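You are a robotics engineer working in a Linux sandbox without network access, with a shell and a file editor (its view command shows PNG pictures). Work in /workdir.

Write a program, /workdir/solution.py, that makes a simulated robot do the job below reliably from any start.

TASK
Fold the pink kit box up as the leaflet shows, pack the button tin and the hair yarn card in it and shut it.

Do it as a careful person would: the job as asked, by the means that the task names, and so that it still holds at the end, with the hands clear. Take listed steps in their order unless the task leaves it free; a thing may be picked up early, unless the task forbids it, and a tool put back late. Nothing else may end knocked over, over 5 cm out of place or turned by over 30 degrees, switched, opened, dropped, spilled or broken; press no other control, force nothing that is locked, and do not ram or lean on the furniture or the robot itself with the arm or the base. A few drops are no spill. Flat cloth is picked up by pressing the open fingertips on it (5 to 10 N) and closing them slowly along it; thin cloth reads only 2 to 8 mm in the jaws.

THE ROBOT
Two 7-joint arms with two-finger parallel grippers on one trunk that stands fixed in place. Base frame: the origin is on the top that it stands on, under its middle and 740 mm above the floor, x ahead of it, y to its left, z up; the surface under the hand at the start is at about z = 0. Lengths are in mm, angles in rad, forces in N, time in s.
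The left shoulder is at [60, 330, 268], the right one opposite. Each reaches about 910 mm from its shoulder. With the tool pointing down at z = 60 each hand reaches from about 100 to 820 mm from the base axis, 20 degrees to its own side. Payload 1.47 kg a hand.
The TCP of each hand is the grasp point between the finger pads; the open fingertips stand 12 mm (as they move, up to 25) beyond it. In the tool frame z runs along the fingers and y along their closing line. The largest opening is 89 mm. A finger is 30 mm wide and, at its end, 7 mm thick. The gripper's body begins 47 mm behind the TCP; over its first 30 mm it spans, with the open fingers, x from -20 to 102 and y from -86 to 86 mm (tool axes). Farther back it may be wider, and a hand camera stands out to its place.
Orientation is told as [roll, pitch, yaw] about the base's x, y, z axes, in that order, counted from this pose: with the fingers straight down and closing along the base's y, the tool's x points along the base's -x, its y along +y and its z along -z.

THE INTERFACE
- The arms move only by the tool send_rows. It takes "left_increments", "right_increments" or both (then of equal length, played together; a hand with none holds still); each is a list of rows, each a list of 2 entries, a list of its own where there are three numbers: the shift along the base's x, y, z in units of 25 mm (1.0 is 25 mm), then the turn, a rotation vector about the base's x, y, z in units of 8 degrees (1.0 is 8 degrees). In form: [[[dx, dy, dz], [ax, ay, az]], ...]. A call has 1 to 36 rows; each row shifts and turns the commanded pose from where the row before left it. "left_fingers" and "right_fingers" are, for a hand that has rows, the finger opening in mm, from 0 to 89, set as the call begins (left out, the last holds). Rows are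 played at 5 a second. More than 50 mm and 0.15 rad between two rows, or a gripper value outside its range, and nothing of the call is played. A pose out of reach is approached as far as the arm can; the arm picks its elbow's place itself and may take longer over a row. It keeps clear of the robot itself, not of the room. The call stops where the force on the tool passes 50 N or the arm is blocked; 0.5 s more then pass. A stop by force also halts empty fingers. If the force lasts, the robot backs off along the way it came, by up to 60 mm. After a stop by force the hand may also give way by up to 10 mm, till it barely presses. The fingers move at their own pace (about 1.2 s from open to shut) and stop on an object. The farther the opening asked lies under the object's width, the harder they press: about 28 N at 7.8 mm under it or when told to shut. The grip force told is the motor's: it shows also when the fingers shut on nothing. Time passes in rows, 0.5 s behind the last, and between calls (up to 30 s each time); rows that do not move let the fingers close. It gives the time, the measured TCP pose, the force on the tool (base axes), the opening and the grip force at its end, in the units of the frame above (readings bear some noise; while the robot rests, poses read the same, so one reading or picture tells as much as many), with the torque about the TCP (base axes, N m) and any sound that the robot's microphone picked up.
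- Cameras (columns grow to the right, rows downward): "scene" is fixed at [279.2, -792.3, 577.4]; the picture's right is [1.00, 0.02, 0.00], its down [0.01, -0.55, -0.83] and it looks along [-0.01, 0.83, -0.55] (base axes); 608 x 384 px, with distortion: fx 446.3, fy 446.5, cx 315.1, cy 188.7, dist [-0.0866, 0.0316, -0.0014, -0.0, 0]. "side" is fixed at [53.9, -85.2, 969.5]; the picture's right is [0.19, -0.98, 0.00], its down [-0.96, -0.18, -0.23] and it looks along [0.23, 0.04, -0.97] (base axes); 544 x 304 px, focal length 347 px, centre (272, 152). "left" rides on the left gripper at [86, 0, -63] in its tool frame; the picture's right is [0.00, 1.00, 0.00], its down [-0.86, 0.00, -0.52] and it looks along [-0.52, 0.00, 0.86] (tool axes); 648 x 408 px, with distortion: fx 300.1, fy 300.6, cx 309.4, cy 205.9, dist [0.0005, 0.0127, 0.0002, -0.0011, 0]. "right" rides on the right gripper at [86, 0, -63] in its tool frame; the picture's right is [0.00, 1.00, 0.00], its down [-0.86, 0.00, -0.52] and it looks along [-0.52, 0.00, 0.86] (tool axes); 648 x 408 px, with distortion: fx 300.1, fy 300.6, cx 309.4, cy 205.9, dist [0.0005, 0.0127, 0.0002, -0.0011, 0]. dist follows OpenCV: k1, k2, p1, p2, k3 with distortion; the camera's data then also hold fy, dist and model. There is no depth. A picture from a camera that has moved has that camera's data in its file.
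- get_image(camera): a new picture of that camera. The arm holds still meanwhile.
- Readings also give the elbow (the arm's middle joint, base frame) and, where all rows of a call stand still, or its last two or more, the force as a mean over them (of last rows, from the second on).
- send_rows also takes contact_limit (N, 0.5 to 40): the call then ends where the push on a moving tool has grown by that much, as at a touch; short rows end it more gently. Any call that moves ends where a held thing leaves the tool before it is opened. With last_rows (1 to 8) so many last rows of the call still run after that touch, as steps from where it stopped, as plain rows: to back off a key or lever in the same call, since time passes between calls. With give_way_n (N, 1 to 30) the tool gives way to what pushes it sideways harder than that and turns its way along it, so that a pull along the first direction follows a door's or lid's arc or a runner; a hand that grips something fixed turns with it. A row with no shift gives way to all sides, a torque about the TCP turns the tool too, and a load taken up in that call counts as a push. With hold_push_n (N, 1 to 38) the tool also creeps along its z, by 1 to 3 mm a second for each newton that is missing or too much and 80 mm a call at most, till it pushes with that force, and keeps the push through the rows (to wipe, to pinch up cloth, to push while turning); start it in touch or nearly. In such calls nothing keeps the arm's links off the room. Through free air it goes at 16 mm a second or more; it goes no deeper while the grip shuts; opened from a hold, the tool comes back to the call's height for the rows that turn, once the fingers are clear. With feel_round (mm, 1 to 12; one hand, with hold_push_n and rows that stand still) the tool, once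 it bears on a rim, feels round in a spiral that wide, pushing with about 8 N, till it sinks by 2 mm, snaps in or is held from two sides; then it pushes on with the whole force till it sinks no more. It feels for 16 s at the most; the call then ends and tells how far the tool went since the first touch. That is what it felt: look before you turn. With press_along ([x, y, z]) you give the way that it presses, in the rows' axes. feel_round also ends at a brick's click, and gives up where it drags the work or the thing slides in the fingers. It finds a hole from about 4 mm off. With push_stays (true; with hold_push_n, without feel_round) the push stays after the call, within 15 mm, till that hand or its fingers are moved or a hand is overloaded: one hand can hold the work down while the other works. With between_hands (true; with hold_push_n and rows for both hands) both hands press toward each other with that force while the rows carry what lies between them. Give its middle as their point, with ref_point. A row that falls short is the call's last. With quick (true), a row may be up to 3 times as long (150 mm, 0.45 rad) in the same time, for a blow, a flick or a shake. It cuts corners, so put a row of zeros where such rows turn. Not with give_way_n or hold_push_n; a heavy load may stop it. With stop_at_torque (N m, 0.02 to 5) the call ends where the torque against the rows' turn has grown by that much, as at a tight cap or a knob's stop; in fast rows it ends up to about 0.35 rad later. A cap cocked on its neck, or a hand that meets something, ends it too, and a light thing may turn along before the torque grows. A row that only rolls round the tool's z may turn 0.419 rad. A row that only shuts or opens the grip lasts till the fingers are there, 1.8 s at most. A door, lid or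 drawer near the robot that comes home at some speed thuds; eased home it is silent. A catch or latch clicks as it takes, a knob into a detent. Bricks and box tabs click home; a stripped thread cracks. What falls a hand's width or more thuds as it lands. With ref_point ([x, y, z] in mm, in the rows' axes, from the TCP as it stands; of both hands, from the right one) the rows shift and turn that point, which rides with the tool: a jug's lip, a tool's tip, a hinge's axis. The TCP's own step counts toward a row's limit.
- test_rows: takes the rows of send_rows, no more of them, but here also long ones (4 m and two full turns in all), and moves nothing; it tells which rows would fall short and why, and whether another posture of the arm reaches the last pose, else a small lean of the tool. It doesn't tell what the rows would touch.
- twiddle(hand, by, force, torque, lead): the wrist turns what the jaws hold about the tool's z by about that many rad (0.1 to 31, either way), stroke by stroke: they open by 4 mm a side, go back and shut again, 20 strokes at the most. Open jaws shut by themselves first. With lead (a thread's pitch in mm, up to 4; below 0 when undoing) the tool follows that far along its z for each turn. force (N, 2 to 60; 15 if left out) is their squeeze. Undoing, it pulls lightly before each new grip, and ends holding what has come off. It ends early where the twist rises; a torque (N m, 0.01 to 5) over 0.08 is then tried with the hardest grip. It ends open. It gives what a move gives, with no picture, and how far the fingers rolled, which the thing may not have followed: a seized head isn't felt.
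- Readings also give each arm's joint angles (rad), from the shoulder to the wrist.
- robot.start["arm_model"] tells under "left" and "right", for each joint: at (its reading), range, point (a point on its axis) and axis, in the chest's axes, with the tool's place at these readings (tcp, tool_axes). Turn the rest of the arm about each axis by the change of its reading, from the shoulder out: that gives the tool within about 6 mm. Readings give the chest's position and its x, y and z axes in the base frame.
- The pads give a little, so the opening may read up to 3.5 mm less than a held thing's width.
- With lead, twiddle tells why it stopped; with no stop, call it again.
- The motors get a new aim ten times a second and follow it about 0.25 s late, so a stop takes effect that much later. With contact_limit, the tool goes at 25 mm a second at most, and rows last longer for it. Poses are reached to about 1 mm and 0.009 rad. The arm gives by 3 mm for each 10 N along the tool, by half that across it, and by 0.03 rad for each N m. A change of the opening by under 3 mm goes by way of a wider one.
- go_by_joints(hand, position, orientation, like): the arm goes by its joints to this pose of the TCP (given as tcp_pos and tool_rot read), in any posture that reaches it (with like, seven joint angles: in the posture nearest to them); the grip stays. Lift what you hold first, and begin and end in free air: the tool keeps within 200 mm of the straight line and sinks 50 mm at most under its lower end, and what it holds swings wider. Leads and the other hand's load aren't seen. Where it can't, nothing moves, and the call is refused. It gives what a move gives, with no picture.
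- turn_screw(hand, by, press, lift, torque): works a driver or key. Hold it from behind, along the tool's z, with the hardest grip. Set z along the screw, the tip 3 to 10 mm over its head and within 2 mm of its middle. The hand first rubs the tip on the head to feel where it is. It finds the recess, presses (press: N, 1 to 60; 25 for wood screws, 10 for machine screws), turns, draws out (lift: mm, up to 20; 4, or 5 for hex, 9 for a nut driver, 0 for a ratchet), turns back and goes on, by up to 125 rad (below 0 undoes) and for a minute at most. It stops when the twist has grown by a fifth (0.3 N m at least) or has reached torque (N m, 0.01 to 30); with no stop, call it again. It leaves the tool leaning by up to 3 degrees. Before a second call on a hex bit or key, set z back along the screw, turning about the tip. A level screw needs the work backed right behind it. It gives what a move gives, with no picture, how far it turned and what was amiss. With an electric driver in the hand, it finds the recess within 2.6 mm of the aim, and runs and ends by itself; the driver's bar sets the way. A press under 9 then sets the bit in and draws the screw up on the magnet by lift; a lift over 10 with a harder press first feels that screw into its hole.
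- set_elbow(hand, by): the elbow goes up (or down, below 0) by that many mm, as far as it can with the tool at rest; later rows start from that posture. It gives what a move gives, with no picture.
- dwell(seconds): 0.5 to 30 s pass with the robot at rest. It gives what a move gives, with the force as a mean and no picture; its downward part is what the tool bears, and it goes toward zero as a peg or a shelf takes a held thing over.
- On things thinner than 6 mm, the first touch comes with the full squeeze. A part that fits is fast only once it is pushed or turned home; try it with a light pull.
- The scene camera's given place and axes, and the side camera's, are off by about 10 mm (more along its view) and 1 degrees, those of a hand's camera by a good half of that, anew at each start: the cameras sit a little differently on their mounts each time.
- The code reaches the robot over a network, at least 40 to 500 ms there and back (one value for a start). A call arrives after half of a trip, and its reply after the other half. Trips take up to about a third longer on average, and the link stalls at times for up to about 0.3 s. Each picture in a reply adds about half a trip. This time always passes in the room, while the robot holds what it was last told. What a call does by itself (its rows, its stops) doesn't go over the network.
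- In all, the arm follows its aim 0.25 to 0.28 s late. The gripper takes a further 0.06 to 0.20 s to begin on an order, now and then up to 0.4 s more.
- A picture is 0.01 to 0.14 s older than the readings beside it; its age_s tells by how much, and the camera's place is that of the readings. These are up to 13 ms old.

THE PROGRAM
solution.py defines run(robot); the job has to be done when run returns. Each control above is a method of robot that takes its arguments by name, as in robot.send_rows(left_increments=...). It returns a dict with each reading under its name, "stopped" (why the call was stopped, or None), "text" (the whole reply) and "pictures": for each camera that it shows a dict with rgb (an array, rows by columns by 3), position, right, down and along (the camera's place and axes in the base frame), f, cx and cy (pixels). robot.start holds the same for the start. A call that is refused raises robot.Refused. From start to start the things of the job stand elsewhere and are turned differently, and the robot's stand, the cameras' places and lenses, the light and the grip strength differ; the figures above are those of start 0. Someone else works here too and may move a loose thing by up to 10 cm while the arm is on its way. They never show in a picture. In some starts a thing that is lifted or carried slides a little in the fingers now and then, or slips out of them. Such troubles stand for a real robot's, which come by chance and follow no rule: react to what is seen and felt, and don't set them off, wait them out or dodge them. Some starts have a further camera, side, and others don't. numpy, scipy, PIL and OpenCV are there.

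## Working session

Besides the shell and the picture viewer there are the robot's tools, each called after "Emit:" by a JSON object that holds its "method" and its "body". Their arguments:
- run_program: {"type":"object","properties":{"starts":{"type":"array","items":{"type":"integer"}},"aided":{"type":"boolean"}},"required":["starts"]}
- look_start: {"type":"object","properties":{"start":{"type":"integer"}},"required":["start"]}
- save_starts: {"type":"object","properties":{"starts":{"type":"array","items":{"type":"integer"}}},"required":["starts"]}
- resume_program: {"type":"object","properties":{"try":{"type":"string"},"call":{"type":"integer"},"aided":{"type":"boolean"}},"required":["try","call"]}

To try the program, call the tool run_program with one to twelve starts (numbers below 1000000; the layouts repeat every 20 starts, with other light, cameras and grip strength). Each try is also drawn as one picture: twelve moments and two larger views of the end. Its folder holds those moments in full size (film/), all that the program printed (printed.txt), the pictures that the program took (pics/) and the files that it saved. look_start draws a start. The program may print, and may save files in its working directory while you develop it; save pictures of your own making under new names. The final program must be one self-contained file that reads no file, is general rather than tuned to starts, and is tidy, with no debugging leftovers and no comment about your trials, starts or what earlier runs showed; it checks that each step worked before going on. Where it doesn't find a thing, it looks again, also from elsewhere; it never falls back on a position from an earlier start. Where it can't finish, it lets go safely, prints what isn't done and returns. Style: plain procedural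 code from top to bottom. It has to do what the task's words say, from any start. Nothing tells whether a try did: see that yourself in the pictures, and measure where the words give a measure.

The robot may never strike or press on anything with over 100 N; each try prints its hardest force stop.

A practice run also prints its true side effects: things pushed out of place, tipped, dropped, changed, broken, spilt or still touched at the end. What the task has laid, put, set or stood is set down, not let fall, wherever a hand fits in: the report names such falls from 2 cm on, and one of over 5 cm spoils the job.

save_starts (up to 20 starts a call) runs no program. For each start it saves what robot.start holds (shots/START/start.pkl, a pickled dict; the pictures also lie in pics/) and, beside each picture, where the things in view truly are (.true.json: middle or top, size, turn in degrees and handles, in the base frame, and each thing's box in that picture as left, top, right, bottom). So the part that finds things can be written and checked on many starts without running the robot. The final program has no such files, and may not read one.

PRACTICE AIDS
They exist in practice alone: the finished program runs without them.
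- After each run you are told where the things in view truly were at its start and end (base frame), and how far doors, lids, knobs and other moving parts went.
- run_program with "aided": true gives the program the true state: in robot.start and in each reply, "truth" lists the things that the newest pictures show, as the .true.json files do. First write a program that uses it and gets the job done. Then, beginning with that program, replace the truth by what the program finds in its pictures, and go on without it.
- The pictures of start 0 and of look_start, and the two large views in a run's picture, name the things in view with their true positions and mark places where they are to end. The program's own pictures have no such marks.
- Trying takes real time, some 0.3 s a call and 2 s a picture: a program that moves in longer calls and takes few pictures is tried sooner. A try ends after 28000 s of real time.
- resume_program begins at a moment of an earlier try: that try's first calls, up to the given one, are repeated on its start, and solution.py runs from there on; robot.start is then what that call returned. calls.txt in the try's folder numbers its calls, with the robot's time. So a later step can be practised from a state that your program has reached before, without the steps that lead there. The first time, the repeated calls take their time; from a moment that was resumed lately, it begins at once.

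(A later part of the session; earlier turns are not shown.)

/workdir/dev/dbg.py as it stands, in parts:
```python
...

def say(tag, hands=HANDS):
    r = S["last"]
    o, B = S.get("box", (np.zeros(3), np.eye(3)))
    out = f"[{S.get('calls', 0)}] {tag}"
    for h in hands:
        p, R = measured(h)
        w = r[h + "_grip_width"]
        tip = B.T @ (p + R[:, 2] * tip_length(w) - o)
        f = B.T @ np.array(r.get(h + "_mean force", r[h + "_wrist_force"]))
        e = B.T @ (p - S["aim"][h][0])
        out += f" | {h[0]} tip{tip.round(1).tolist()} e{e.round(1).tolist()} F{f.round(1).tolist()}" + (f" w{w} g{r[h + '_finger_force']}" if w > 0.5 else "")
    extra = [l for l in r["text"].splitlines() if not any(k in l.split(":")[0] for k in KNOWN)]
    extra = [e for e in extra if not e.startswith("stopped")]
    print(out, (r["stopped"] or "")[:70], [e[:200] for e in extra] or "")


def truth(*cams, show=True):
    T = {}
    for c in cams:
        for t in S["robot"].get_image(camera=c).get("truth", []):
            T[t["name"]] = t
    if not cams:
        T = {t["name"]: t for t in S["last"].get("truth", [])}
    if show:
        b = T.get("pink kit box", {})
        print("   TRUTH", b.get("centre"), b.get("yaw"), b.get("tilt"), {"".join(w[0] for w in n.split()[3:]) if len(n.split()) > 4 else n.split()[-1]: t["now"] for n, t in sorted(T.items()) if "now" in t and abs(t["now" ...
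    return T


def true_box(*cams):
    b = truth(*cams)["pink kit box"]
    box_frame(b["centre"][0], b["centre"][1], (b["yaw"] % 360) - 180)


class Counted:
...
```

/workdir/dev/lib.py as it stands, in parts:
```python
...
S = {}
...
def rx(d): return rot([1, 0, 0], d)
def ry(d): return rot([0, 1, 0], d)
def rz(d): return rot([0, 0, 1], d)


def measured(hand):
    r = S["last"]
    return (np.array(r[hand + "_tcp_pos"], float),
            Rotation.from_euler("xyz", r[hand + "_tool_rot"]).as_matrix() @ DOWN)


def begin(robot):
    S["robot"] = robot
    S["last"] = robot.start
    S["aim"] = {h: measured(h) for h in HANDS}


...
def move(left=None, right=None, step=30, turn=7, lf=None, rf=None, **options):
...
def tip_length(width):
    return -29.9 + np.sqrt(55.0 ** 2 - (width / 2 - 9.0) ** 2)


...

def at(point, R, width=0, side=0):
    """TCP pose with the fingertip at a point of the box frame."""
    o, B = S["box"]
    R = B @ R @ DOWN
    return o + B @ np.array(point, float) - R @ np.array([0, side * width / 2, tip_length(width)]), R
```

Emit:
{"method": "run_program", "body": {"starts": [8], "aided": true}}

```text
start 8: the program ran to its end; ended at 51 s after 25 calls; force stops 0; side effects: kit box is still touched; picture: runs/004_start8/film.png
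truly, at the start (base frame, mm): pink kit box middle [289.0, 3.0, 2.0], turned -177.0 degrees; button tin middle [488.0, 99.0, 10.0], turned 29.0 degrees; pink kit box inside top [289.0, 1.0, 3.0], turned -177.0 degrees; hair yarn card middle [484.0, -70.0, 10.0], turned -103.0 degrees; pink kit box left back ear middle [394.0, -90.0, 2.0], turned to 0.0 degrees (shut 90.0, open 0.0); pink kit box left lid wing middle [390.0, -189.0, 2.0], turned to 0.0 degrees (shut 90.0, open 0.0); thumb nut middle [440.0, 255.0, 8.0], turned -99.0 degrees; pink kit box left front ear middle [382.0, 111.0, 2.0], turned to -0.0 degrees (shut 90.0, open 0.0); thick mast rod middle [445.0, 345.0, 54.0], turned -99.0 degrees; white mast rod middle [499.0, 337.0, 53.0], turned -99.0 degrees; kit box leaflet middle [678.0, -152.0, 133.0], turned -99.0 degrees; pink kit box lid middle [300.0, -192.0, 2.0], turned to 0.0 degrees (shut 90.0, open 0.0); pink kit box back wall middle [295.0, -97.0, 2.0], turned to -0.0 degrees (shut 90.0, open 0.0); spool pin middle [390.0, 354.0, 40.0], turned -99.0 degrees; pink kit box left side middle [389.0, 9.0, 2.0], turned to -0.0 degrees (shut 90.0, open 0.0); thread guide ring middle [315.0, 260.0, 6.0], turned -99.0 degrees
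truly, at the end (base frame, mm): pink kit box middle [289.0, 2.0, 2.0], turned -177.0 degrees; button tin middle [488.0, 99.0, 10.0], turned 29.0 degrees; pink kit box inside top [289.0, 0.0, 3.0], turned -177.0 degrees; hair yarn card middle [484.0, -70.0, 10.0], turned -103.0 degrees; pink kit box front wall middle [283.0, 102.0, 2.0], turned to 0.0 degrees (shut 90.0, open 0.0); pink kit box wall top middle [282.0, 129.0, 2.0], turned to -0.0 degrees (shut 90.0, open 0.0); pink kit box right side middle [188.0, -3.0, 2.0], turned to 0.0 degrees (shut 90.0, open 0.0); pink kit box right front ear middle [183.0, 99.0, 2.0], turned to 0.0 degrees (shut 90.0, open 0.0); pink kit box left side middle [389.0, 7.0, 2.0], turned to 0.7 degrees (shut 90.0, open 0.0); pink kit box inner wall middle [280.0, 155.0, 2.0], turned to -0.0 degrees (shut 90.0, open 0.0); pink kit box left back ear middle [394.0, -92.0, 2.0], turned to 0.0 degrees (shut 90.0, open 0.0); pink kit box left front ear middle [383.0, 109.0, 2.0], turned to 0.0 degrees (shut 90.0, open 0.0); pink kit box back wall middle [294.0, -98.0, 2.0], turned to 0.0 degrees (shut 90.0, open 0.0); pink kit box right back ear middle [194.0, -103.0, 2.0], turned to 0.0 degrees (shut 90.0, open 0.0); pink kit box left lid wing middle [389.0, -191.0, 2.0], turned to -0.0 degrees (shut 90.0, open 0.0); thread guide ring middle [315.0, 260.0, 6.0], turned -99.0 degrees
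truly, parts that move: pink kit box left back ear turns from 90 (shut) to 0 (open) degrees: 0 at the start, 0 to 0 on the way, 0 at the end; pink kit box left lid wing turns from 90 (shut) to 0 (open) degrees: 0 at the start, 0 to 0 on the way, -0 at the end; pink kit box left front ear turns from 90 (shut) to 0 (open) degrees: -0 at the start, -0 to -0 on the way, 0 at the end; pink kit box lid turns from 90 (shut) to 0 (open) degrees: 0 at the start, 0 to 0 on the way, -0 at the end; pink kit box back wall turns from 90 (shut) to 0 (open) degrees: -0 at the start, -0 to -0 on the way, 0 at the end; pink kit box left side turns from 90 (shut) to 0 (open) degrees: -0 at the start, -0 to 3.5 on the way, 0.7 at the end; pink kit box front wall turns from 90 (shut) to 0 (open) degrees: -0 at the start, -0 to -0 on the way, 0 at the end; pink kit box wall top turns from 90 (shut) to 0 (open) degrees: -0 at the start, -0 to -0 on the way, -0 at the end
 2.1, 6.2] | r tip[138.5, -21.0, 3.2] e[0.0, 0.0, 0.0] F[0.5, -0.1, 0.2] stopped in row 10 (right hand): the force on the tool changed by as mu 
[6] push | l tip[-20.5, 29.3, 4.1] e[-0.4, -0.6, 6.0] F[-0.7, 1.6, 6.0] | r tip[138.1, -20.9, 3.4] e[1.3, 0.1, 0.2] F[2.6, -0.3, 0.2]  
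[7] arc3 | l tip[-20.9, 29.0, 4.2] e[-0.8, -0.9, 6.1] F[-1.5, 1.2, 6.0] | r tip[137.6, -22.0, 4.4] e[0.8, -1.0, -1.3] F[3.2, -0.4, 0.0]  
   TRUTH [288.0, 2.0, 2.0] -177.0 0 {'ls': 2.5}
   TRUTH [288.0, 2.0, 2.0] -177.0 0 {'ls': 2.5}
[9] arc6 | l tip[-20.9, 29.0, 4.2] e[-0.8, -0.9, 6.1] F[-1.6, 1.1, 6.0] | r tip[137.2, -21.4, 6.4] e[0.6, -0.3, -1.7] F[2.4, -0.5, -1.0]  
   TRUTH [288.0, 2.0, 2.0] -177.0 0 {'ls': 3.5}
[10] arc10 | l tip[-20.9, 29.0, 4.2] e[-0.8, -0.9, 6.1] F[-1.5, 1.0, 6.1] | r tip[136.2, -21.2, 10.1] e[0.2, -0.1, -1.3] F[-0.4, -0.2, -0.2]  
   TRUTH [288.0, 2.0, 2.0] -177.0 0 {'ls': 0.7}
[11] arc15 | l tip[-20.9, 28.9, 4.2] e[-0.8, -1.0, 6.1] F[-1.7, 1.0, 5.7] | r tip[135.2, -20.9, 14.0] e[0.1, 0.2, -1.4] F[-0.1, 0.1, 0.0]  
   TRUTH [288.0, 2.0, 2.0] -177.0 0 {'ls': 0.7}
[12] arc20 | l tip[-20.9, 28.9, 4.2] e[-0.8, -1.0, 6.1] F[-1.6, 1.0, 5.6] | r tip[133.9, -21.0, 18.3] e[0.0, 0.1, -1.0] F[0.0, -0.1, 0.1]  
   TRUTH [288.0, 2.0, 2.0] -177.0 0 {'ls': 0.7}
[13] arc30 | l tip[-20.8, 28.9, 4.2] e[-0.7, -1.0, 6.1] F[-1.7, 1.1, 5.9] | r tip[131.3, -20.3, 19.7] e[0.8, 0.8, -1.1] F[-0.3, 0.1, 0.0]  
   TRUTH [288.0, 2.0, 2.0] -177.0 0 {'ls': 0.7}
[14] arc45 | l tip[-20.8, 28.9, 4.2] e[-0.7, -1.0, 6.1] F[-1.6, 1.0, 5.7] | r tip[123.6, -21.2, 26.8] e[0.6, -0.1, -1.3] F[-0.1, 0.1, -0.0]  
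   TRUTH [288.0, 2.0, 2.0] -177.0 0 {'ls': 0.7}
[15] arc60 | l tip[-20.8, 28.9, 4.2] e[-0.7, -1.0, 6.1] F[-1.4, 0.7, 5.9] | r tip[114.4, -20.8, 32.1] e[1.2, 0.2, -1.6] F[-0.1, 0.2, 0.0]  
   TRUTH [288.0, 2.0, 2.0] -177.0 0 {'ls': 0.7}
[16] arc75 | l tip[-20.7, 28.9, 4.2] e[-0.7, -1.0, 6.1] F[-1.6, 0.6, 5.8] | r tip[103.1, -20.7, 36.1] e[1.2, 0.4, -1.1] F[-0.2, -0.1, -0.1]  
   TRUTH [288.0, 2.0, 2.0] -177.0 0 {'ls': 0.7}
[17] arc90 | l tip[-20.6, 28.8, 4.2] e[-0.6, -1.0, 6.1] F[-1.2, 0.5, 5.5] | r tip[91.3, -20.6, 36.9] e[1.6, 0.5, -1.5] F[0.1, 0.0, -0.1]  
   TRUTH [288.0, 2.0, 2.0] -177.0 0 {'ls': 0.7}
   TRUTH [288.0, 2.0, 2.0] -177.0 0 {'ls': 0.7}
   TRUTH [288.0, 2.0, 2.0] -177.0 0 {'ls': 0.7}
   TRUTH [288.0, 2.0, 2.0] -177.0 0 {'ls': 0.7}
   TRUTH [288.0, 2.0, 2.0] -177.0 0 {'ls': 0.7}
   TRUTH [289.0, 2.0, 2.0] -177.0 0 {'ls': 0.7}
   TRUTH [289.0, 2.0, 2.0] -177.0 0 {'ls': 0.7}
```

```bash
cd /workdir; cat $(ls -d runs/* | tail -1)/printed.txt | cut -c1-250
```

```text
   TRUTH [289.0, 3.0, 2.0] -177.0 0 {}
[2] c | l tip[-20.6, 29.8, 10.9] e[-0.6, -0.2, -1.2] F[0.1, 0.3, 0.6] | r tip[145.5, -19.6, 7.4] e[0.4, 0.5, -0.6] F[0.1, -0.8, 0.0]  
[3] hold | l tip[-20.6, 29.4, 3.2] e[-0.5, -0.5, 5.1] F[-6.9, 6.3, 26.9] | r tip[145.1, -19.7, 7.8] e[0.0, 0.3, -0.2] F[-1.0, -0.0, 0.3]  
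[4] low | l tip[-20.5, 29.4, 3.2] e[-0.4, -0.5, 5.1] F[-5.9, 6.9, 27.5] | r tip[145.2, -20.7, 1.9] e[0.2, -0.7, -0.8] F[-0.3, 0.1, 0.1]  
[5] edge | l tip[-20.5, 29.4, 4.1] e[-0.4, -0.5, 6.0] F[-1.5, 2.1, 6.2] | r tip[138.5, -21.0, 3.2] e[0.0, 0.0, 0.0] F[0.5, -0.1, 0.2] stopped in row 10 (right hand): the force on the tool changed by as mu 
[6] push | l tip[-20.5, 29.3, 4.1] e[-0.4, -0.6, 6.0] F[-0.7, 1.6, 6.0] | r tip[138.1, -20.9, 3.4] e[1.3, 0.1, 0.2] F[2.6, -0.3, 0.2]  
[7] arc3 | l tip[-20.9, 29.0, 4.2] e[-0.8, -0.9, 6.1] F[-1.5, 1.2, 6.0] | r tip[137.6, -22.0, 4.4] e[0.8, -1.0, -1.3] F[3.2, -0.4, 0.0]  
   TRUTH [288.0, 2.0, 2.0] -177.0 0 {'ls': 2.5}
   TRUTH [288.0, 2.0, 2.0] -177.0 0 {'ls': 2.5}
[9] arc6 | l tip[-20.9, 29.0, 4.2] e[-0.8, -0.9, 6.1] F[-1.6, 1.1, 6.0] | r tip[137.2, -21.4, 6.4] e[0.6, -0.3, -1.7] F[2.4, -0.5, -1.0]  
   TRUTH [288.0, 2.0, 2.0] -177.0 0 {'ls': 3.5}
[10] arc10 | l tip[-20.9, 29.0, 4.2] e[-0.8, -0.9, 6.1] F[-1.5, 1.0, 6.1] | r tip[136.2, -21.2, 10.1] e[0.2, -0.1, -1.3] F[-0.4, -0.2, -0.2]  
   TRUTH [288.0, 2.0, 2.0] -177.0 0 {'ls': 0.7}
[11] arc15 | l tip[-20.9, 28.9, 4.2] e[-0.8, -1.0, 6.1] F[-1.7, 1.0, 5.7] | r tip[135.2, -20.9, 14.0] e[0.1, 0.2, -1.4] F[-0.1, 0.1, 0.0]  
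   TRUTH [288.0, 2.0, 2.0] -177.0 0 {'ls': 0.7}
[12] arc20 | l tip[-20.9, 28.9, 4.2] e[-0.8, -1.0, 6.1] F[-1.6, 1.0, 5.6] | r tip[133.9, -21.0, 18.3] e[0.0, 0.1, -1.0] F[0.0, -0.1, 0.1]  
   TRUTH [288.0, 2.0, 2.0] -177.0 0 {'ls': 0.7}
[13] arc30 | l tip[-20.8, 28.9, 4.2] e[-0.7, -1.0, 6.1] F[-1.7, 1.1, 5.9] | r tip[131.3, -20.3, 19.7] e[0.8, 0.8, -1.1] F[-0.3, 0.1, 0.0]  
   TRUTH [288.0, 2.0, 2.0] -177.0 0 {'ls': 0.7}
[14] arc45 | l tip[-20.8, 28.9, 4.2] e[-0.7, -1.0, 6.1] F[-1.6, 1.0, 5.7] | r tip[123.6, -21.2, 26.8] e[0.6, -0.1, -1.3] F[-0.1, 0.1, -0.0]  
   TRUTH [288.0, 2.0, 2.0] -177.0 0 {'ls': 0.7}
[15] arc60 | l tip[-20.8, 28.9, 4.2] e[-0.7, -1.0, 6.1] F[-1.4, 0.7, 5.9] | r tip[114.4, -20.8, 32.1] e[1.2, 0.2, -1.6] F[-0.1, 0.2, 0.0]  
   TRUTH [288.0, 2.0, 2.0] -177.0 0 {'ls': 0.7}
[16] arc75 | l tip[-20.7, 28.9, 4.2] e[-0.7, -1.0, 6.1] F[-1.6, 0.6, 5.8] | r tip[103.1, -20.7, 36.1] e[1.2, 0.4, -1.1] F[-0.2, -0.1, -0.1]  
   TRUTH [288.0, 2.0, 2.0] -177.0 0 {'ls': 0.7}
[17] arc90 | l tip[-20.6, 28.8, 4.2] e[-0.6, -1.0, 6.1] F[-1.2, 0.5, 5.5] | r tip[91.3, -20.6, 36.9] e[1.6, 0.5, -1.5] F[0.1, 0.0, -0.1]  
   TRUTH [288.0, 2.0, 2.0] -177.0 0 {'ls': 0.7}
   TRUTH [288.0, 2.0, 2.0] -177.0 0 {'ls': 0.7}
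   TRUTH [288.0, 2.0, 2.0] -177.0 0 {'ls': 0.7}
   TRUTH [288.0, 2.0, 2.0] -177.0 0 {'ls': 0.7}
   TRUTH [288.0, 2.0, 2.0] -177.0 0 {'ls': 0.7}
   TRUTH [289.0, 2.0, 2.0] -177.0 0 {'ls': 0.7}
   TRUTH [289.0, 2.0, 2.0] -177.0 0 {'ls': 0.7}
```

```bash
cd /workdir; python3 - <<'E'
s=open('dev/lib.py').read()
s=s.replace('''def at(point, R, width=0, side=0):''','''def at(point, R, width=0, side=0, x=0, y=0):''').replace("np.array([0, side * width / 2, tip_length(width)])","np.array([x, y + side * width / 2, tip_length(width)])")
open('dev/lib.py','w').write(s)
E
cat > dev/e4.py <<'E'
def run(robot):
    begin(Counted(robot))
    true_box()
    truth('side')
    L=rx(-30)
    R=ry(8)@rz(-90)   # tool y -> +X
    W=50
    P=lambda x,z,y=-30: at([x,y,z],R,W,1)
    move(left=at([-20,40,60],L), right=P(132,60),lf=0,rf=W); say('a')
    move(left=at([-20,40,12],L), right=P(132,8)); say('c')
    move(left=at([-20,40,-1],L),step=2); say('hold')
    move(right=P(132,1.3),step=2); say('low')
    for x in (126,124,123,122,121):
        move(right=[P(x,1.3)]*3,step=2); say(f'x{x}')
    for a in (3,6,10,15,20,30,40,50):
        r=44.4
        move(right=[P(76.6+r*np.cos(np.radians(a)),1.3+r*np.sin(np.radians(a)))]*5,step=2); say(f'arc{a}',['right']); truth()
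    for x in (100,95,90,85,80,75):
        move(right=[P(x,35)]*5,step=2); say(f'x{x}',['right']); truth()
    for x in (80,85,90,95,100,110):
        move(right=[P(x,35)]*5,step=2); say(f'x{x}',['right']); truth()
    for k in range(3):
        S['last']=robot.dwell(seconds=10); truth()
E
cat dev/lib.py dev/dbg.py dev/e4.py > solution.py; cat > last.sh <<'E'
#!/bin/bash
cat $(ls -d runs/* | tail -1)/printed.txt | cut -c1-${1:-250} | awk '/^   TRUTH/{printf "%s", $0; next}{printf "\n%s",$0}'
E
chmod +x last.sh
```

```text
(no output)
```

Emit:
{"method": "run_program", "body": {"starts": [8], "aided": true}}

```text
start 8: the program ran to its end; ended at 85 s after 33 calls; force stops 0; side effects: kit box is still touched; picture: runs/005_start8/film.png
truly, at the start (base frame, mm): pink kit box middle [289.0, 3.0, 2.0], turned -177.0 degrees; button tin middle [488.0, 99.0, 10.0], turned 29.0 degrees; pink kit box inside top [289.0, 1.0, 3.0], turned -177.0 degrees; hair yarn card middle [484.0, -70.0, 10.0], turned -103.0 degrees; pink kit box left back ear middle [394.0, -90.0, 2.0], turned to 0.0 degrees (shut 90.0, open 0.0); pink kit box left lid wing middle [390.0, -189.0, 2.0], turned to 0.0 degrees (shut 90.0, open 0.0); thumb nut middle [440.0, 255.0, 8.0], turned -99.0 degrees; pink kit box left front ear middle [382.0, 111.0, 2.0], turned to -0.0 degrees (shut 90.0, open 0.0); thick mast rod middle [445.0, 345.0, 54.0], turned -99.0 degrees; white mast rod middle [499.0, 337.0, 53.0], turned -99.0 degrees; kit box leaflet middle [678.0, -152.0, 133.0], turned -99.0 degrees; pink kit box lid middle [300.0, -192.0, 2.0], turned to 0.0 degrees (shut 90.0, open 0.0); pink kit box back wall middle [295.0, -97.0, 2.0], turned to -0.0 degrees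 (shut 90.0, open 0.0); spool pin middle [390.0, 354.0, 40.0], turned -99.0 degrees; pink kit box left side middle [389.0, 9.0, 2.0], turned to -0.0 degrees (shut 90.0, open 0.0); thread guide ring middle [315.0, 260.0, 6.0], turned -99.0 degrees
truly, at the end (base frame, mm): pink kit box middle [289.0, 2.0, 2.0], turned -177.0 degrees; button tin middle [488.0, 99.0, 10.0], turned 29.0 degrees; pink kit box inside top [290.0, 0.0, 3.0], turned -177.0 degrees; hair yarn card middle [484.0, -70.0, 10.0], turned -103.0 degrees; pink kit box front wall middle [284.0, 102.0, 2.0], turned to 0.0 degrees (shut 90.0, open 0.0); pink kit box left side middle [389.0, 8.0, 2.0], turned to 0.0 degrees (shut 90.0, open 0.0); pink kit box wall top middle [282.0, 129.0, 2.0], turned to -0.0 degrees (shut 90.0, open 0.0); pink kit box left back ear middle [395.0, -92.0, 2.0], turned to 0.0 degrees (shut 90.0, open 0.0); pink kit box right front ear middle [184.0, 98.0, 2.0], turned to 0.0 degrees (shut 90.0, open 0.0); pink kit box right side middle [189.0, -4.0, 2.0], turned to 0.0 degrees (shut 90.0, open 0.0); pink kit box inner wall middle [280.0, 155.0, 2.0], turned to -0.0 degrees (shut 90.0, open 0.0); pink kit box back wall middle [295.0, -98.0, 2.0], turned to 0.0 degrees (shut 90.0, open 0.0); pink kit box left front ear middle [383.0, 110.0, 2.0], turned to 0.0 degrees (shut 90.0, open 0.0); pink kit box right back ear middle [196.0, -103.0, 2.0], turned to 0.0 degrees (shut 90.0, open 0.0); pink kit box left lid wing middle [391.0, -191.0, 2.0], turned to -0.0 degrees (shut 90.0, open 0.0); pink kit box lid middle [301.0, -193.0, 2.0], turned to -0.0 degrees (shut 90.0, open 0.0)
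truly, parts that move: pink kit box left back ear turns from 90 (shut) to 0 (open) degrees: 0 at the start, 0 to 0 on the way, 0 at the end; pink kit box left lid wing turns from 90 (shut) to 0 (open) degrees: 0 at the start, 0 to 0 on the way, -0 at the end; pink kit box left front ear turns from 90 (shut) to 0 (open) degrees: -0 at the start, -0 to -0 on the way, 0 at the end; pink kit box lid turns from 90 (shut) to 0 (open) degrees: 0 at the start, 0 to 0 on the way, -0 at the end; pink kit box back wall turns from 90 (shut) to 0 (open) degrees: -0 at the start, -0 to -0 on the way, 0 at the end; pink kit box left side turns from 90 (shut) to 0 (open) degrees: -0 at the start, -0 to -0 on the way, 0 at the end; pink kit box front wall turns from 90 (shut) to 0 (open) degrees: -0 at the start, -0 to -0 on the way, 0 at the end; pink kit box wall top turns from 90 (shut) to 0 (open) degrees: -0 at the start, -0 to -0 on the way, -0 at the end
arc6 | r tip[94.9, -30.1, 10.0] e[-1.0, -0.1, 0.6] F[0.1, 0.0, -0.2] w50.0 g0.0  
   TRUTH [289.0, 2.0, 2.0] -177.0 0 {}
[13] arc10 | r tip[94.9, -29.1, 13.2] e[-0.6, 0.9, 0.7] F[0.1, 0.0, 0.0] w50.0 g0.0  
   TRUTH [289.0, 2.0, 2.0] -177.0 0 {}
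[14] arc15 | r tip[94.1, -30.2, 17.3] e[-0.5, -0.2, 1.0] F[-0.1, -0.0, 0.2] w50.0 g0.1  
   TRUTH [289.0, 2.0, 2.0] -177.0 0 {}
[15] arc20 | r tip[93.4, -30.0, 20.5] e[-0.1, -0.0, 0.5] F[0.2, -0.1, -0.4] w50.0 g0.0  
   TRUTH [289.0, 2.0, 2.0] -177.0 0 {}
[16] arc30 | r tip[90.7, -29.6, 27.3] e[0.4, 0.4, 0.3] F[-0.0, 0.1, -0.2] w50.0 g0.1  
   TRUTH [289.0, 2.0, 2.0] -177.0 0 {}
[17] arc40 | r tip[86.3, -30.0, 34.2] e[0.5, -0.0, 0.9] F[0.3, 0.0, -0.2] w50.0 g0.0  
   TRUTH [289.0, 2.0, 2.0] -177.0 0 {}
[18] arc50 | r tip[80.7, -30.3, 39.6] e[0.4, -0.3, 0.8] F[-0.1, -0.0, 0.1] w50.0 g0.1  
   TRUTH [289.0, 2.0, 2.0] -177.0 0 {}
[19] x100 | r tip[75.2, -29.8, 39.3] e[0.0, 0.3, 0.8] F[-0.2, 0.0, 0.1] w50.0 g0.1  
   TRUTH [289.0, 2.0, 2.0] -177.0 0 {}
[20] x95 | r tip[70.5, -30.3, 39.7] e[0.3, -0.3, 1.2] F[-0.1, -0.3, -0.2] w50.0 g0.1  
   TRUTH [289.0, 2.0, 2.0] -177.0 0 {}
[21] x90 | r tip[64.9, -30.2, 38.7] e[-0.3, -0.1, 0.2] F[-0.2, -0.3, 0.2] w50.0 g0.1  
   TRUTH [289.0, 2.0, 2.0] -177.0 0 {}
[22] x85 | r tip[59.8, -29.9, 38.9] e[-0.4, 0.1, 0.4] F[0.1, -0.0, 0.1] w50.0 g0.1  
   TRUTH [289.0, 2.0, 2.0] -177.0 0 {}
[23] x80 | r tip[54.6, -29.6, 39.1] e[-0.6, 0.4, 0.6] F[-0.0, -0.1, -0.0] w50.0 g0.0  
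   TRUTH [289.0, 2.0, 2.0] -177.0 0 {}
[24] x75 | r tip[49.1, -29.2, 39.2] e[-1.1, 0.8, 0.7] F[0.1, 0.2, 0.1] w50.0 g0.1  
   TRUTH [289.0, 2.0, 2.0] -177.0 0 {}
[25] x80 | r tip[54.8, -30.0, 39.3] e[-0.4, 0.0, 0.8] F[0.1, 0.1, 0.1] w50.0 g0.0  
   TRUTH [289.0, 2.0, 2.0] -177.0 0 {}
[26] x85 | r tip[59.3, -30.4, 39.4] e[-0.9, -0.4, 0.9] F[-0.2, 0.1, 0.0] w50.0 g0.1  
   TRUTH [289.0, 2.0, 2.0] -177.0 0 {}
[27] x90 | r tip[64.6, -30.1, 39.2] e[-0.6, -0.1, 0.7] F[0.2, -0.2, -0.2] w50.0 g0.0  
   TRUTH [289.0, 2.0, 2.0] -177.0 0 {}
[28] x95 | r tip[69.3, -29.4, 38.4] e[-0.8, 0.6, -0.1] F[-0.1, -0.0, -0.1] w50.0 g0.0  
   TRUTH [289.0, 2.0, 2.0] -177.0 0 {}
[29] x100 | r tip[74.6, -30.1, 39.9] e[-0.6, -0.1, 1.4] F[-0.0, -0.0, 0.0] w50.0 g0.1  
   TRUTH [289.0, 2.0, 2.0] -177.0 0 {}
[30] x110 | r tip[85.3, -30.9, 39.0] e[0.1, -0.9, 0.5] F[0.2, -0.0, 0.4] w50.0 g0.0  
   TRUTH [289.0, 2.0, 2.0] -177.0 0 {}
   TRUTH [289.0, 2.0, 2.0] -177.0 0 {}
   TRUTH [289.0, 2.0, 2.0] -177.0 0 {}
   TRUTH [289.0, 2.0, 2.0] -177.0 0 {}
```

```bash
cd /workdir; ./last.sh | head -20
```

```text
   TRUTH [289.0, 3.0, 2.0] -177.0 0 {}   TRUTH [289.0, 3.0, 2.0] -177.0 0 {}
[2] a | l tip[-21.7, 40.5, 59.3] e[-1.8, 0.5, -0.7] F[-1.1, 0.4, 0.4] | r tip[107.0, -28.4, 63.7] e[-0.2, 1.7, 0.2] F[-0.3, 0.0, -0.3] w50.1 g0.1  
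[3] c | l tip[-21.9, 39.3, 12.8] e[-1.9, -0.7, 0.8] F[0.1, 0.4, 0.6] | r tip[107.4, -28.7, 11.2] e[0.2, 1.4, -0.3] F[-0.0, -0.5, 0.3] w50.1 g0.0  
[4] hold | l tip[-20.1, 39.7, 3.7] e[-0.2, -0.2, 4.6] F[-3.3, 2.8, 18.0] | r tip[107.2, -28.4, 11.6] e[-0.0, 1.6, 0.1] F[0.0, 0.1, -0.5] w50.1 g0.0  
[5] low | l tip[-20.1, 39.7, 3.7] e[-0.2, -0.2, 4.6] F[-2.3, 3.0, 17.9] | r tip[106.3, -29.5, 4.9] e[-0.9, 0.5, 0.1] F[0.6, -0.1, 0.2] w50.1 g0.2  
[6] x126 | l tip[-20.0, 39.7, 3.7] e[-0.1, -0.2, 4.6] F[-2.4, 2.9, 17.7] | r tip[100.8, -30.0, 5.0] e[-0.4, 0.0, 0.2] F[-0.3, 0.1, -0.2] w50.1 g0.1  
[7] x124 | l tip[-20.0, 39.7, 3.7] e[-0.1, -0.2, 4.6] F[-2.5, 2.8, 17.7] | r tip[98.5, -29.1, 4.9] e[-0.7, 0.9, 0.1] F[-0.3, 0.3, -0.0] w50.1 g0.1  
[8] x123 | l tip[-20.0, 39.7, 3.6] e[-0.1, -0.2, 4.5] F[-3.2, 2.9, 18.6] | r tip[97.9, -29.3, 5.8] e[-0.3, 0.7, 1.0] F[0.7, -0.4, 1.0] w50.1 g0.5  
[9] x122 | l tip[-20.0, 39.7, 3.6] e[-0.1, -0.2, 4.5] F[-2.8, 3.4, 19.8] | r tip[97.6, -29.2, 6.2] e[0.3, 0.8, 1.3] F[1.3, -0.3, 2.7] w50.4 g0.8  
[10] x121 | l tip[-20.0, 39.6, 3.6] e[-0.1, -0.3, 4.5] F[-3.1, 3.6, 19.6] | r tip[96.1, -29.6, 6.6] e[-0.2, 0.4, 1.7] F[1.5, 0.4, 2.8] w50.4 g1.4  
[11] arc3 | r tip[95.7, -29.8, 7.0] e[-0.5, 0.2, -0.1] F[-0.2, 0.1, 0.4] w50.0 g0.0     TRUTH [289.0, 3.0, 2.0] -177.0 0 {}
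[12] arc6 | r tip[94.9, -30.1, 10.0] e[-1.0, -0.1, 0.6] F[0.1, 0.0, -0.2] w50.0 g0.0     TRUTH [289.0, 2.0, 2.0] -177.0 0 {}
[13] arc10 | r tip[94.9, -29.1, 13.2] e[-0.6, 0.9, 0.7] F[0.1, 0.0, 0.0] w50.0 g0.0     TRUTH [289.0, 2.0, 2.0] -177.0 0 {}
[14] arc15 | r tip[94.1, -30.2, 17.3] e[-0.5, -0.2, 1.0] F[-0.1, -0.0, 0.2] w50.0 g0.1     TRUTH [289.0, 2.0, 2.0] -177.0 0 {}
[15] arc20 | r tip[93.4, -30.0, 20.5] e[-0.1, -0.0, 0.5] F[0.2, -0.1, -0.4] w50.0 g0.0     TRUTH [289.0, 2.0, 2.0] -177.0 0 {}
[16] arc30 | r tip[90.7, -29.6, 27.3] e[0.4, 0.4, 0.3] F[-0.0, 0.1, -0.2] w50.0 g0.1     TRUTH [289.0, 2.0, 2.0] -177.0 0 {}
[17] arc40 | r tip[86.3, -30.0, 34.2] e[0.5, -0.0, 0.9] F[0.3, 0.0, -0.2] w50.0 g0.0     TRUTH [289.0, 2.0, 2.0] -177.0 0 {}
[18] arc50 | r tip[80.7, -30.3, 39.6] e[0.4, -0.3, 0.8] F[-0.1, -0.0, 0.1] w50.0 g0.1     TRUTH [289.0, 2.0, 2.0] -177.0 0 {}
[19] x100 | r tip[75.2, -29.8, 39.3] e[0.0, 0.3, 0.8] F[-0.2, 0.0, 0.1] w50.0 g0.1     TRUTH [289.0, 2.0, 2.0] -177.0 0 {}
[20] x95 | r tip[70.5, -30.3, 39.7] e[0.3, -0.3, 1.2] F[-0.1, -0.3, -0.2] w50.0 g0.1     TRUTH [289.0, 2.0, 2.0] -177.0 0 {}
```

```bash
cd /workdir; cat >> dev/dbg.py <<'E'


import builtins
_log = open("log.txt", "w")


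def print(*a):
    builtins.print(*a, file=_log, flush=True)
E
sed -i 's#/printed.txt#/log.txt#' last.sh
cat > dev/e5.py <<'E'
def run(robot):
    begin(Counted(robot))
    true_box()
    truth('side')
    move(left=at([-20,150,200],np.eye(3)), right=at([150,-200,60],np.eye(3)),lf=0,rf=0)
    for name,f in (('x',lambda a:rx(a)),('y',lambda a:ry(a))):
        for a in (0,5,10,20,30,45,55):
            h=(6 if name=='x' else 15)*np.sin(np.radians(a))
            move(right=at([150,-200,h+8],f(a)))
            move(right=at([150,-200,h-8],f(a)),step=2,contact_limit=2)
            p,R=measured('right')
            print(name,a,np.degrees(np.arccos(-R[2,2])).round(1),(p+R[:,2]*tip_length(0))[2].round(2))
            move(right=at([150,-200,h+20],f(a)))
    L=rx(-30)
    R=rz(-90)   # tool y -> +X
    P=lambda x,z,y=-30: at([x,y,z],R,0,0,y=-6)
    move(right=P(150,60,-200))
    move(left=at([-20,40,60],L), right=P(132,60)); say('a')
    move(left=at([-20,40,12],L), right=P(132,8)); say('c')
    move(left=at([-20,40,-2],L),step=2); say('hold')
    move(right=P(132,-1),step=2); say('low')
    for x in (126,124,123,122,121):
        move(right=[P(x,-1)]*3,step=2); say(f'x{x}')
    for a in (2,4,6,10,15,20,30,40,50):
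        r=44.4
        move(right=[P(76.6+r*np.cos(np.radians(a)),-1+r*np.sin(np.radians(a)))]*5,step=2); say(f'arc{a}',['right']); truth()
    for x in (100,95,90,85,80,75):
        move(right=[P(x,33)]*5,step=2); say(f'x{x}',['right']); truth()
    for x in (80,85,90,95,100,110):
        move(right=[P(x,33)]*5,step=2); say(f'x{x}',['right']); truth()
    for k in range(2):
        S['last']=robot.dwell(seconds=10); truth()
E
cat dev/lib.py dev/dbg.py dev/e5.py > solution.py
```

```text
(no output)
```

Emit:
{"method": "run_program", "body": {"starts": [8], "aided": true}}

```text
start 8: the program ran to its end; ended at 133 s after 77 calls; force stops 0; side effects: kit box is still touched; picture: runs/006_start8/film.png
truly, at the start (base frame, mm): pink kit box middle [289.0, 3.0, 2.0], turned -177.0 degrees; button tin middle [488.0, 99.0, 10.0], turned 29.0 degrees; pink kit box inside top [289.0, 1.0, 3.0], turned -177.0 degrees; hair yarn card middle [484.0, -70.0, 10.0], turned -103.0 degrees; pink kit box left back ear middle [394.0, -90.0, 2.0], turned to 0.0 degrees (shut 90.0, open 0.0); pink kit box left lid wing middle [390.0, -189.0, 2.0], turned to 0.0 degrees (shut 90.0, open 0.0); thumb nut middle [440.0, 255.0, 8.0], turned -99.0 degrees; pink kit box left front ear middle [382.0, 111.0, 2.0], turned to -0.0 degrees (shut 90.0, open 0.0); thick mast rod middle [445.0, 345.0, 54.0], turned -99.0 degrees; white mast rod middle [499.0, 337.0, 53.0], turned -99.0 degrees; kit box leaflet middle [678.0, -152.0, 133.0], turned -99.0 degrees; pink kit box lid middle [300.0, -192.0, 2.0], turned to 0.0 degrees (shut 90.0, open 0.0); pink kit box back wall middle [295.0, -97.0, 2.0], turned to -0.0 degrees (shut 90.0, open 0.0); spool pin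 middle [390.0, 354.0, 40.0], turned -99.0 degrees; pink kit box left side middle [389.0, 9.0, 2.0], turned to -0.0 degrees (shut 90.0, open 0.0); thread guide ring middle [315.0, 260.0, 6.0], turned -99.0 degrees
truly, at the end (base frame, mm): pink kit box middle [289.0, 1.0, 2.0], turned -177.0 degrees; button tin middle [488.0, 99.0, 10.0], turned 29.0 degrees; pink kit box inside top [289.0, 0.0, 3.0], turned -177.0 degrees; hair yarn card middle [484.0, -70.0, 10.0], turned -103.0 degrees; pink kit box front wall middle [283.0, 101.0, 2.0], turned to 0.0 degrees (shut 90.0, open 0.0); pink kit box left side middle [389.0, 7.0, 2.0], turned to 0.0 degrees (shut 90.0, open 0.0); pink kit box wall top middle [282.0, 128.0, 2.0], turned to -0.0 degrees (shut 90.0, open 0.0); pink kit box left back ear middle [394.0, -93.0, 2.0], turned to 0.0 degrees (shut 90.0, open 0.0); pink kit box right front ear middle [183.0, 98.0, 2.0], turned to 0.0 degrees (shut 90.0, open 0.0); pink kit box right side middle [189.0, -4.0, 2.0], turned to 0.0 degrees (shut 90.0, open 0.0); pink kit box inner wall middle [280.0, 155.0, 2.0], turned to -0.0 degrees (shut 90.0, open 0.0); pink kit box left front ear middle [383.0, 109.0, 2.0], turned to 0.0 degrees (shut 90.0, open 0.0); pink kit box back wall middle [294.0, -99.0, 2.0], turned to 0.0 degrees (shut 90.0, open 0.0); pink kit box right back ear middle [194.0, -104.0, 2.0], turned to 0.0 degrees (shut 90.0, open 0.0); pink kit box left lid wing middle [389.0, -192.0, 2.0], turned to -0.0 degrees (shut 90.0, open 0.0); pink kit box lid middle [299.0, -194.0, 2.0], turned to -0.0 degrees (shut 90.0, open 0.0)
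truly, parts that move: pink kit box left back ear turns from 90 (shut) to 0 (open) degrees: 0 at the start, 0 to 0 on the way, 0 at the end; pink kit box left lid wing turns from 90 (shut) to 0 (open) degrees: 0 at the start, 0 to 0 on the way, -0 at the end; pink kit box left front ear turns from 90 (shut) to 0 (open) degrees: -0 at the start, -0 to -0 on the way, 0 at the end; pink kit box lid turns from 90 (shut) to 0 (open) degrees: 0 at the start, 0 to 0 on the way, -0 at the end; pink kit box back wall turns from 90 (shut) to 0 (open) degrees: -0 at the start, -0 to -0 on the way, 0 at the end; pink kit box left side turns from 90 (shut) to 0 (open) degrees: -0 at the start, -0 to 6.2 on the way, 0 at the end; pink kit box lid flap turns from 90 (shut) to 0 (open) degrees: 0 at the start, 0 to 0 on the way, 0 at the end; pink kit box inner wall turns from 90 (shut) to 0 (open) degrees: 0 at the start, 0 to 0 on the way, -0 at the end
```

```bash
cd /workdir; ./last.sh
```

```text
   TRUTH [289.0, 3.0, 2.0] -177.0 0 {}   TRUTH [289.0, 3.0, 2.0] -177.0 0 {}
x 0 0.2 0.24
x 5 5.2 0.54
x 10 9.8 0.9
x 20 20.1 1.63
x 30 29.9 2.29
x 45 45.0 3.59
x 55 53.8 6.01
y 0 0.1 -0.06
y 5 5.0 1.43
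y 10 9.8 2.6
y 20 20.3 5.25
y 30 29.9 7.49
y 45 45.0 10.57
y 55 52.1 19.85
[46] a | l tip[-18.0, 41.2, 59.2] e[2.1, 1.1, -0.8] F[0.4, -0.1, -0.3] | r tip[139.3, -29.0, 59.5] e[1.4, 1.0, -0.5] F[1.0, 0.1, -0.1]  ['hardest press of base, trunk or arm so far: 51 N', 'stops so far: 3']
[47] c | l tip[-18.9, 40.5, 11.1] e[1.2, 0.7, -1.0] F[0.9, -0.0, 0.1] | r tip[138.9, -30.4, 7.7] e[0.9, -0.3, -0.3] F[0.0, 0.1, 0.2]  ['hardest press of base, trunk or arm so far: 51 N', 'stops so far: 3']
[48] hold | l tip[-18.1, 39.8, 3.6] e[1.8, -0.1, 5.5] F[-1.9, 7.0, 22.7] | r tip[139.1, -30.5, 8.4] e[1.1, -0.4, 0.4] F[0.6, -0.4, 0.2]  ['hardest press of base, trunk or arm so far: 51 N', 'stops so far: 3']
[49] low | l tip[-18.1, 39.8, 3.6] e[1.8, -0.1, 5.5] F[-2.0, 6.8, 22.6] | r tip[138.0, -30.1, 0.1] e[-0.1, -0.1, 1.1] F[-1.6, -1.5, 5.4]  ['hardest press of base, trunk or arm so far: 51 N', 'stops so far: 3']
[50] x126 | l tip[-18.1, 39.7, 3.6] e[1.8, -0.2, 5.5] F[-2.2, 6.4, 22.8] | r tip[134.7, -29.3, -0.1] e[2.6, 0.7, 0.9] F[1.9, -0.0, 3.4]  ['hardest press of base, trunk or arm so far: 51 N', 'stops so far: 3']
[51] x124 | l tip[-18.1, 39.6, 3.6] e[1.8, -0.3, 5.5] F[-2.5, 6.2, 22.9] | r tip[132.3, -29.4, -0.1] e[2.1, 0.6, 0.9] F[1.8, -0.1, 3.6]  ['hardest press of base, trunk or arm so far: 51 N', 'stops so far: 3']
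[52] x123 | l tip[-18.0, 39.6, 3.6] e[1.9, -0.3, 5.5] F[-1.9, 6.5, 22.7] | r tip[129.9, -30.0, 0.0] e[0.8, -0.0, 1.0] F[1.2, 0.9, 2.5]  ['hardest press of base, trunk or arm so far: 51 N', 'stops so far: 3']
[53] x122 | l tip[-18.0, 39.5, 3.6] e[1.9, -0.4, 5.5] F[-2.0, 6.0, 22.7] | r tip[129.8, -30.1, 0.0] e[1.7, -0.1, 1.0] F[2.4, 0.6, 2.2]  ['hardest press of base, trunk or arm so far: 51 N', 'stops so far: 3']
[54] x121 | l tip[-18.0, 39.5, 3.6] e[1.9, -0.4, 5.5] F[-2.3, 6.1, 22.6] | r tip[129.6, -30.2, 0.0] e[2.4, -0.2, 1.0] F[4.4, 0.8, 3.4]  ['hardest press of base, trunk or arm so far: 51 N', 'stops so far: 3']
[55] arc2 | r tip[129.5, -30.4, 0.0] e[2.3, -0.4, -0.5] F[4.2, 1.0, 1.6]  ['hardest press of base, trunk or arm so far: 51 N', 'stops so far: 3']   TRUTH [289.0, 2.0, 2.0] -177.0 0 {}
[56] arc4 | r tip[129.2, -30.6, 1.0] e[2.2, -0.6, -1.1] F[4.7, 0.1, -0.3]  ['hardest press of base, trunk or arm so far: 51 N', 'stops so far: 3']   TRUTH [289.0, 2.0, 2.0] -177.0 0 {'ls': 1.2}
[57] arc6 | r tip[128.6, -30.9, 2.6] e[1.7, -0.9, -1.0] F[4.5, 0.2, -0.8]  ['hardest press of base, trunk or arm so far: 51 N', 'stops so far: 3']   TRUTH [288.0, 2.0, 2.0] -177.0 0 {'ls': 3.3}
[58] arc10 | r tip[128.4, -31.4, 5.1] e[1.9, -1.4, -1.6] F[4.4, 0.2, -1.2]  ['hardest press of base, trunk or arm so far: 51 N', 'stops so far: 3']   TRUTH [288.0, 2.0, 2.0] -177.0 0 {'ls': 6.2}
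[59] arc15 | r tip[125.9, -29.2, 9.7] e[0.4, 0.8, -0.8] F[-0.0, 0.4, 0.1]  ['hardest press of base, trunk or arm so far: 51 N', 'stops so far: 3']   TRUTH [288.0, 2.0, 2.0] -177.0 0 {}
[60] arc20 | r tip[124.6, -29.7, 13.2] e[0.3, 0.3, -0.9] F[-0.2, 0.0, 0.2]  ['hardest press of base, trunk or arm so far: 51 N', 'stops so far: 3']   TRUTH [288.0, 2.0, 2.0] -177.0 0 {}
[61] arc30 | r tip[121.5, -29.8, 20.4] e[0.5, 0.2, -0.8] F[0.1, 0.0, -0.1]  ['hardest press of base, trunk or arm so far: 51 N', 'stops so far: 3']   TRUTH [288.0, 2.0, 2.0] -177.0 0 {}
[62] arc40 | r tip[116.3, -29.6, 26.7] e[-0.3, 0.5, -0.8] F[0.4, 0.1, -0.3]  ['hardest press of base, trunk or arm so far: 51 N', 'stops so far: 3']   TRUTH [288.0, 2.0, 2.0] -177.0 0 {}
[63] arc50 | r tip[110.7, -30.4, 32.4] e[-0.5, -0.3, -0.6] F[-0.4, 0.2, 0.0]  ['hardest press of base, trunk or arm so far: 51 N', 'stops so far: 3']   TRUTH [288.0, 2.0, 2.0] -177.0 0 {}
[64] x100 | r tip[106.0, -29.6, 33.0] e[-0.0, 0.4, 0.0] F[0.1, -0.1, 0.0]  ['hardest press of base, trunk or arm so far: 51 N', 'stops so far: 3']   TRUTH [288.0, 2.0, 2.0] -177.0 0 {}
[65] x95 | r tip[100.2, -30.1, 32.4] e[-0.8, -0.1, -0.6] F[0.1, -0.1, -0.0]  ['hardest press of base, trunk or arm so far: 51 N', 'stops so far: 3']   TRUTH [288.0, 2.0, 2.0] -177.0 0 {}
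[66] x90 | r tip[95.5, -29.5, 32.6] e[-0.5, 0.6, -0.4] F[0.0, 0.1, -0.0]  ['hardest press of base, trunk or arm so far: 51 N', 'stops so far: 3']   TRUTH [288.0, 2.0, 2.0] -177.0 0 {}
[67] x85 | r tip[90.9, -30.1, 32.8] e[-0.2, -0.1, -0.2] F[0.2, -0.0, -0.1]  ['hardest press of base, trunk or arm so far: 51 N', 'stops so far: 3']   TRUTH [288.0, 2.0, 2.0] -177.0 0 {}
[68] x80 | r tip[86.1, -30.0, 31.9] e[0.1, 0.1, -1.1] F[0.1, 0.2, 0.0]  ['hardest press of base, trunk or arm so far: 51 N', 'stops so far: 3']   TRUTH [288.0, 2.0, 2.0] -177.0 0 {}
[69] x75 | r tip[80.7, -29.6, 32.8] e[-0.3, 0.4, -0.2] F[-0.2, 0.1, -0.1]  ['hardest press of base, trunk or arm so far: 51 N', 'stops so far: 3']   TRUTH [288.0, 1.0, 2.0] -177.0 0 {}
[70] x80 | r tip[85.7, -30.1, 31.8] e[-0.4, -0.0, -1.2] F[-0.3, -0.0, -0.1]  ['hardest press of base, trunk or arm so far: 51 N', 'stops so far: 3']   TRUTH [288.0, 1.0, 2.0] -177.0 0 {}
[71] x85 | r tip[91.4, -30.2, 31.7] e[0.3, -0.1, -1.3] F[0.3, -0.2, -0.1]  ['hardest press of base, trunk or arm so far: 51 N', 'stops so far: 3']   TRUTH [288.0, 1.0, 2.0] -177.0 0 {}
[72] x90 | r tip[95.3, -29.9, 32.0] e[-0.7, 0.2, -1.0] F[-0.3, -0.1, 0.1]  ['hardest press of base, trunk or arm so far: 51 N', 'stops so far: 3']   TRUTH [289.0, 1.0, 2.0] -177.0 0 {}
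[73] x95 | r tip[101.0, -29.7, 32.9] e[-0.0, 0.4, -0.1] F[-0.1, -0.0, -0.2]  ['hardest press of base, trunk or arm so far: 51 N', 'stops so far: 3']   TRUTH [289.0, 1.0, 2.0] -177.0 0 {}
[74] x100 | r tip[106.0, -30.0, 32.8] e[-0.0, 0.0, -0.2] F[-0.0, -0.1, 0.1]  ['hardest press of base, trunk or arm so far: 51 N', 'stops so far: 3']   TRUTH [289.0, 1.0, 2.0] -177.0 0 {}
[75] x110 | r tip[116.0, -29.6, 32.9] e[0.0, 0.5, -0.1] F[0.2, -0.1, -0.0]  ['hardest press of base, trunk or arm so far: 51 N', 'stops so far: 3']   TRUTH [289.0, 1.0, 2.0] -177.0 0 {}   TRUTH [289.0, 1.0, 2.0] -177.0 0 {}   TRUTH [289.0, 1.0, 2.0] -177.0 0 {}
```

```bash
cd /workdir; python3 - <<'E'
s=open('dev/dbg.py').read()
s=s.replace('''    extra = [e for e in extra if not e.startswith("stopped")]
''','''    extra = [e for e in extra if not e.startswith("stopped") and e not in S.setdefault("seen", set())]
    S["seen"] |= {e for e in extra if "so far" in e}
''').replace('''tip{tip.round(1).tolist()} e{e.round(1).tolist()} F{f.round(1).tolist()}''','''{fm(tip)} e {fm(e)} F {fm(f)}''')
s=s.replace('''def say(''','''def fm(v):
    return " ".join(f"{x:.1f}" for x in v)


def say(''')
s=s.replace('''print("   TRUTH", b.get("centre"), b.get("yaw"), b.get("tilt"), {"".join(w[0] for w in n.split()[3:]) if len(n.split()) > 4 else n.split()[-1]: t["now"] for n, t in sorted(T.items()) if "now" in t and abs(t["now"]) > 0.4})''',
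'''key = (b.get("centre"), b.get("yaw"), b.get("tilt"))
        A = {"".join(w[0] for w in n.split()[3:]) if len(n.split()) > 4 else n.split()[-1]: t["now"] for n, t in sorted(T.items()) if "now" in t and abs(t["now"]) > 0.4}
        print("   TRUTH", *(key if key != S.get("key") else []), " ".join(f"{k}={v}" for k, v in A.items()))
        S["key"] = key''')
open('dev/dbg.py','w').write(s)
E
cat > dev/e6.py <<'E'
def run(robot):
    begin(Counted(robot))
    true_box()
    truth('side')
    L=rx(-35)
    R=np.eye(3)
    P=lambda x,z,y=-30: at([x,y,z],R,0,0,x=15)
    move(left=at([0,50,60],L), right=P(132,60),lf=0,rf=0); say('a')
    move(left=at([0,50,12],L), right=P(132,8)); say('c')
    move(left=at([0,50,-3],L),step=2); say('hold')
    move(right=P(132,-1),step=2); say('low')
    for x in (124,120,118):
        move(right=[P(x,-1)]*3,step=2); say(f'x{x}')
    for a in (4,8,12,16,20,25,30,40,50):
        r=41.4+min(4,a/10)
        move(right=[P(76.6+r*np.cos(np.radians(a)),-1+r*np.sin(np.radians(a))*min(1,1.2-a/100))]*5,step=2); say(f'arc{a}',['right']); truth()
    for x in (95,85,75,65,55):
        move(right=[P(x,25)]*5,step=2); say(f'x{x}',['right']); truth()
    for x in (60,65,70,75,80,85,90,100):
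        move(right=[P(x,25)]*5,step=2); say(f'x{x}',['right']); truth()
    for k in range(2):
        S['last']=robot.dwell(seconds=10); truth()
E
cat dev/lib.py dev/dbg.py dev/e6.py > solution.py
```

```text
(no output)
```

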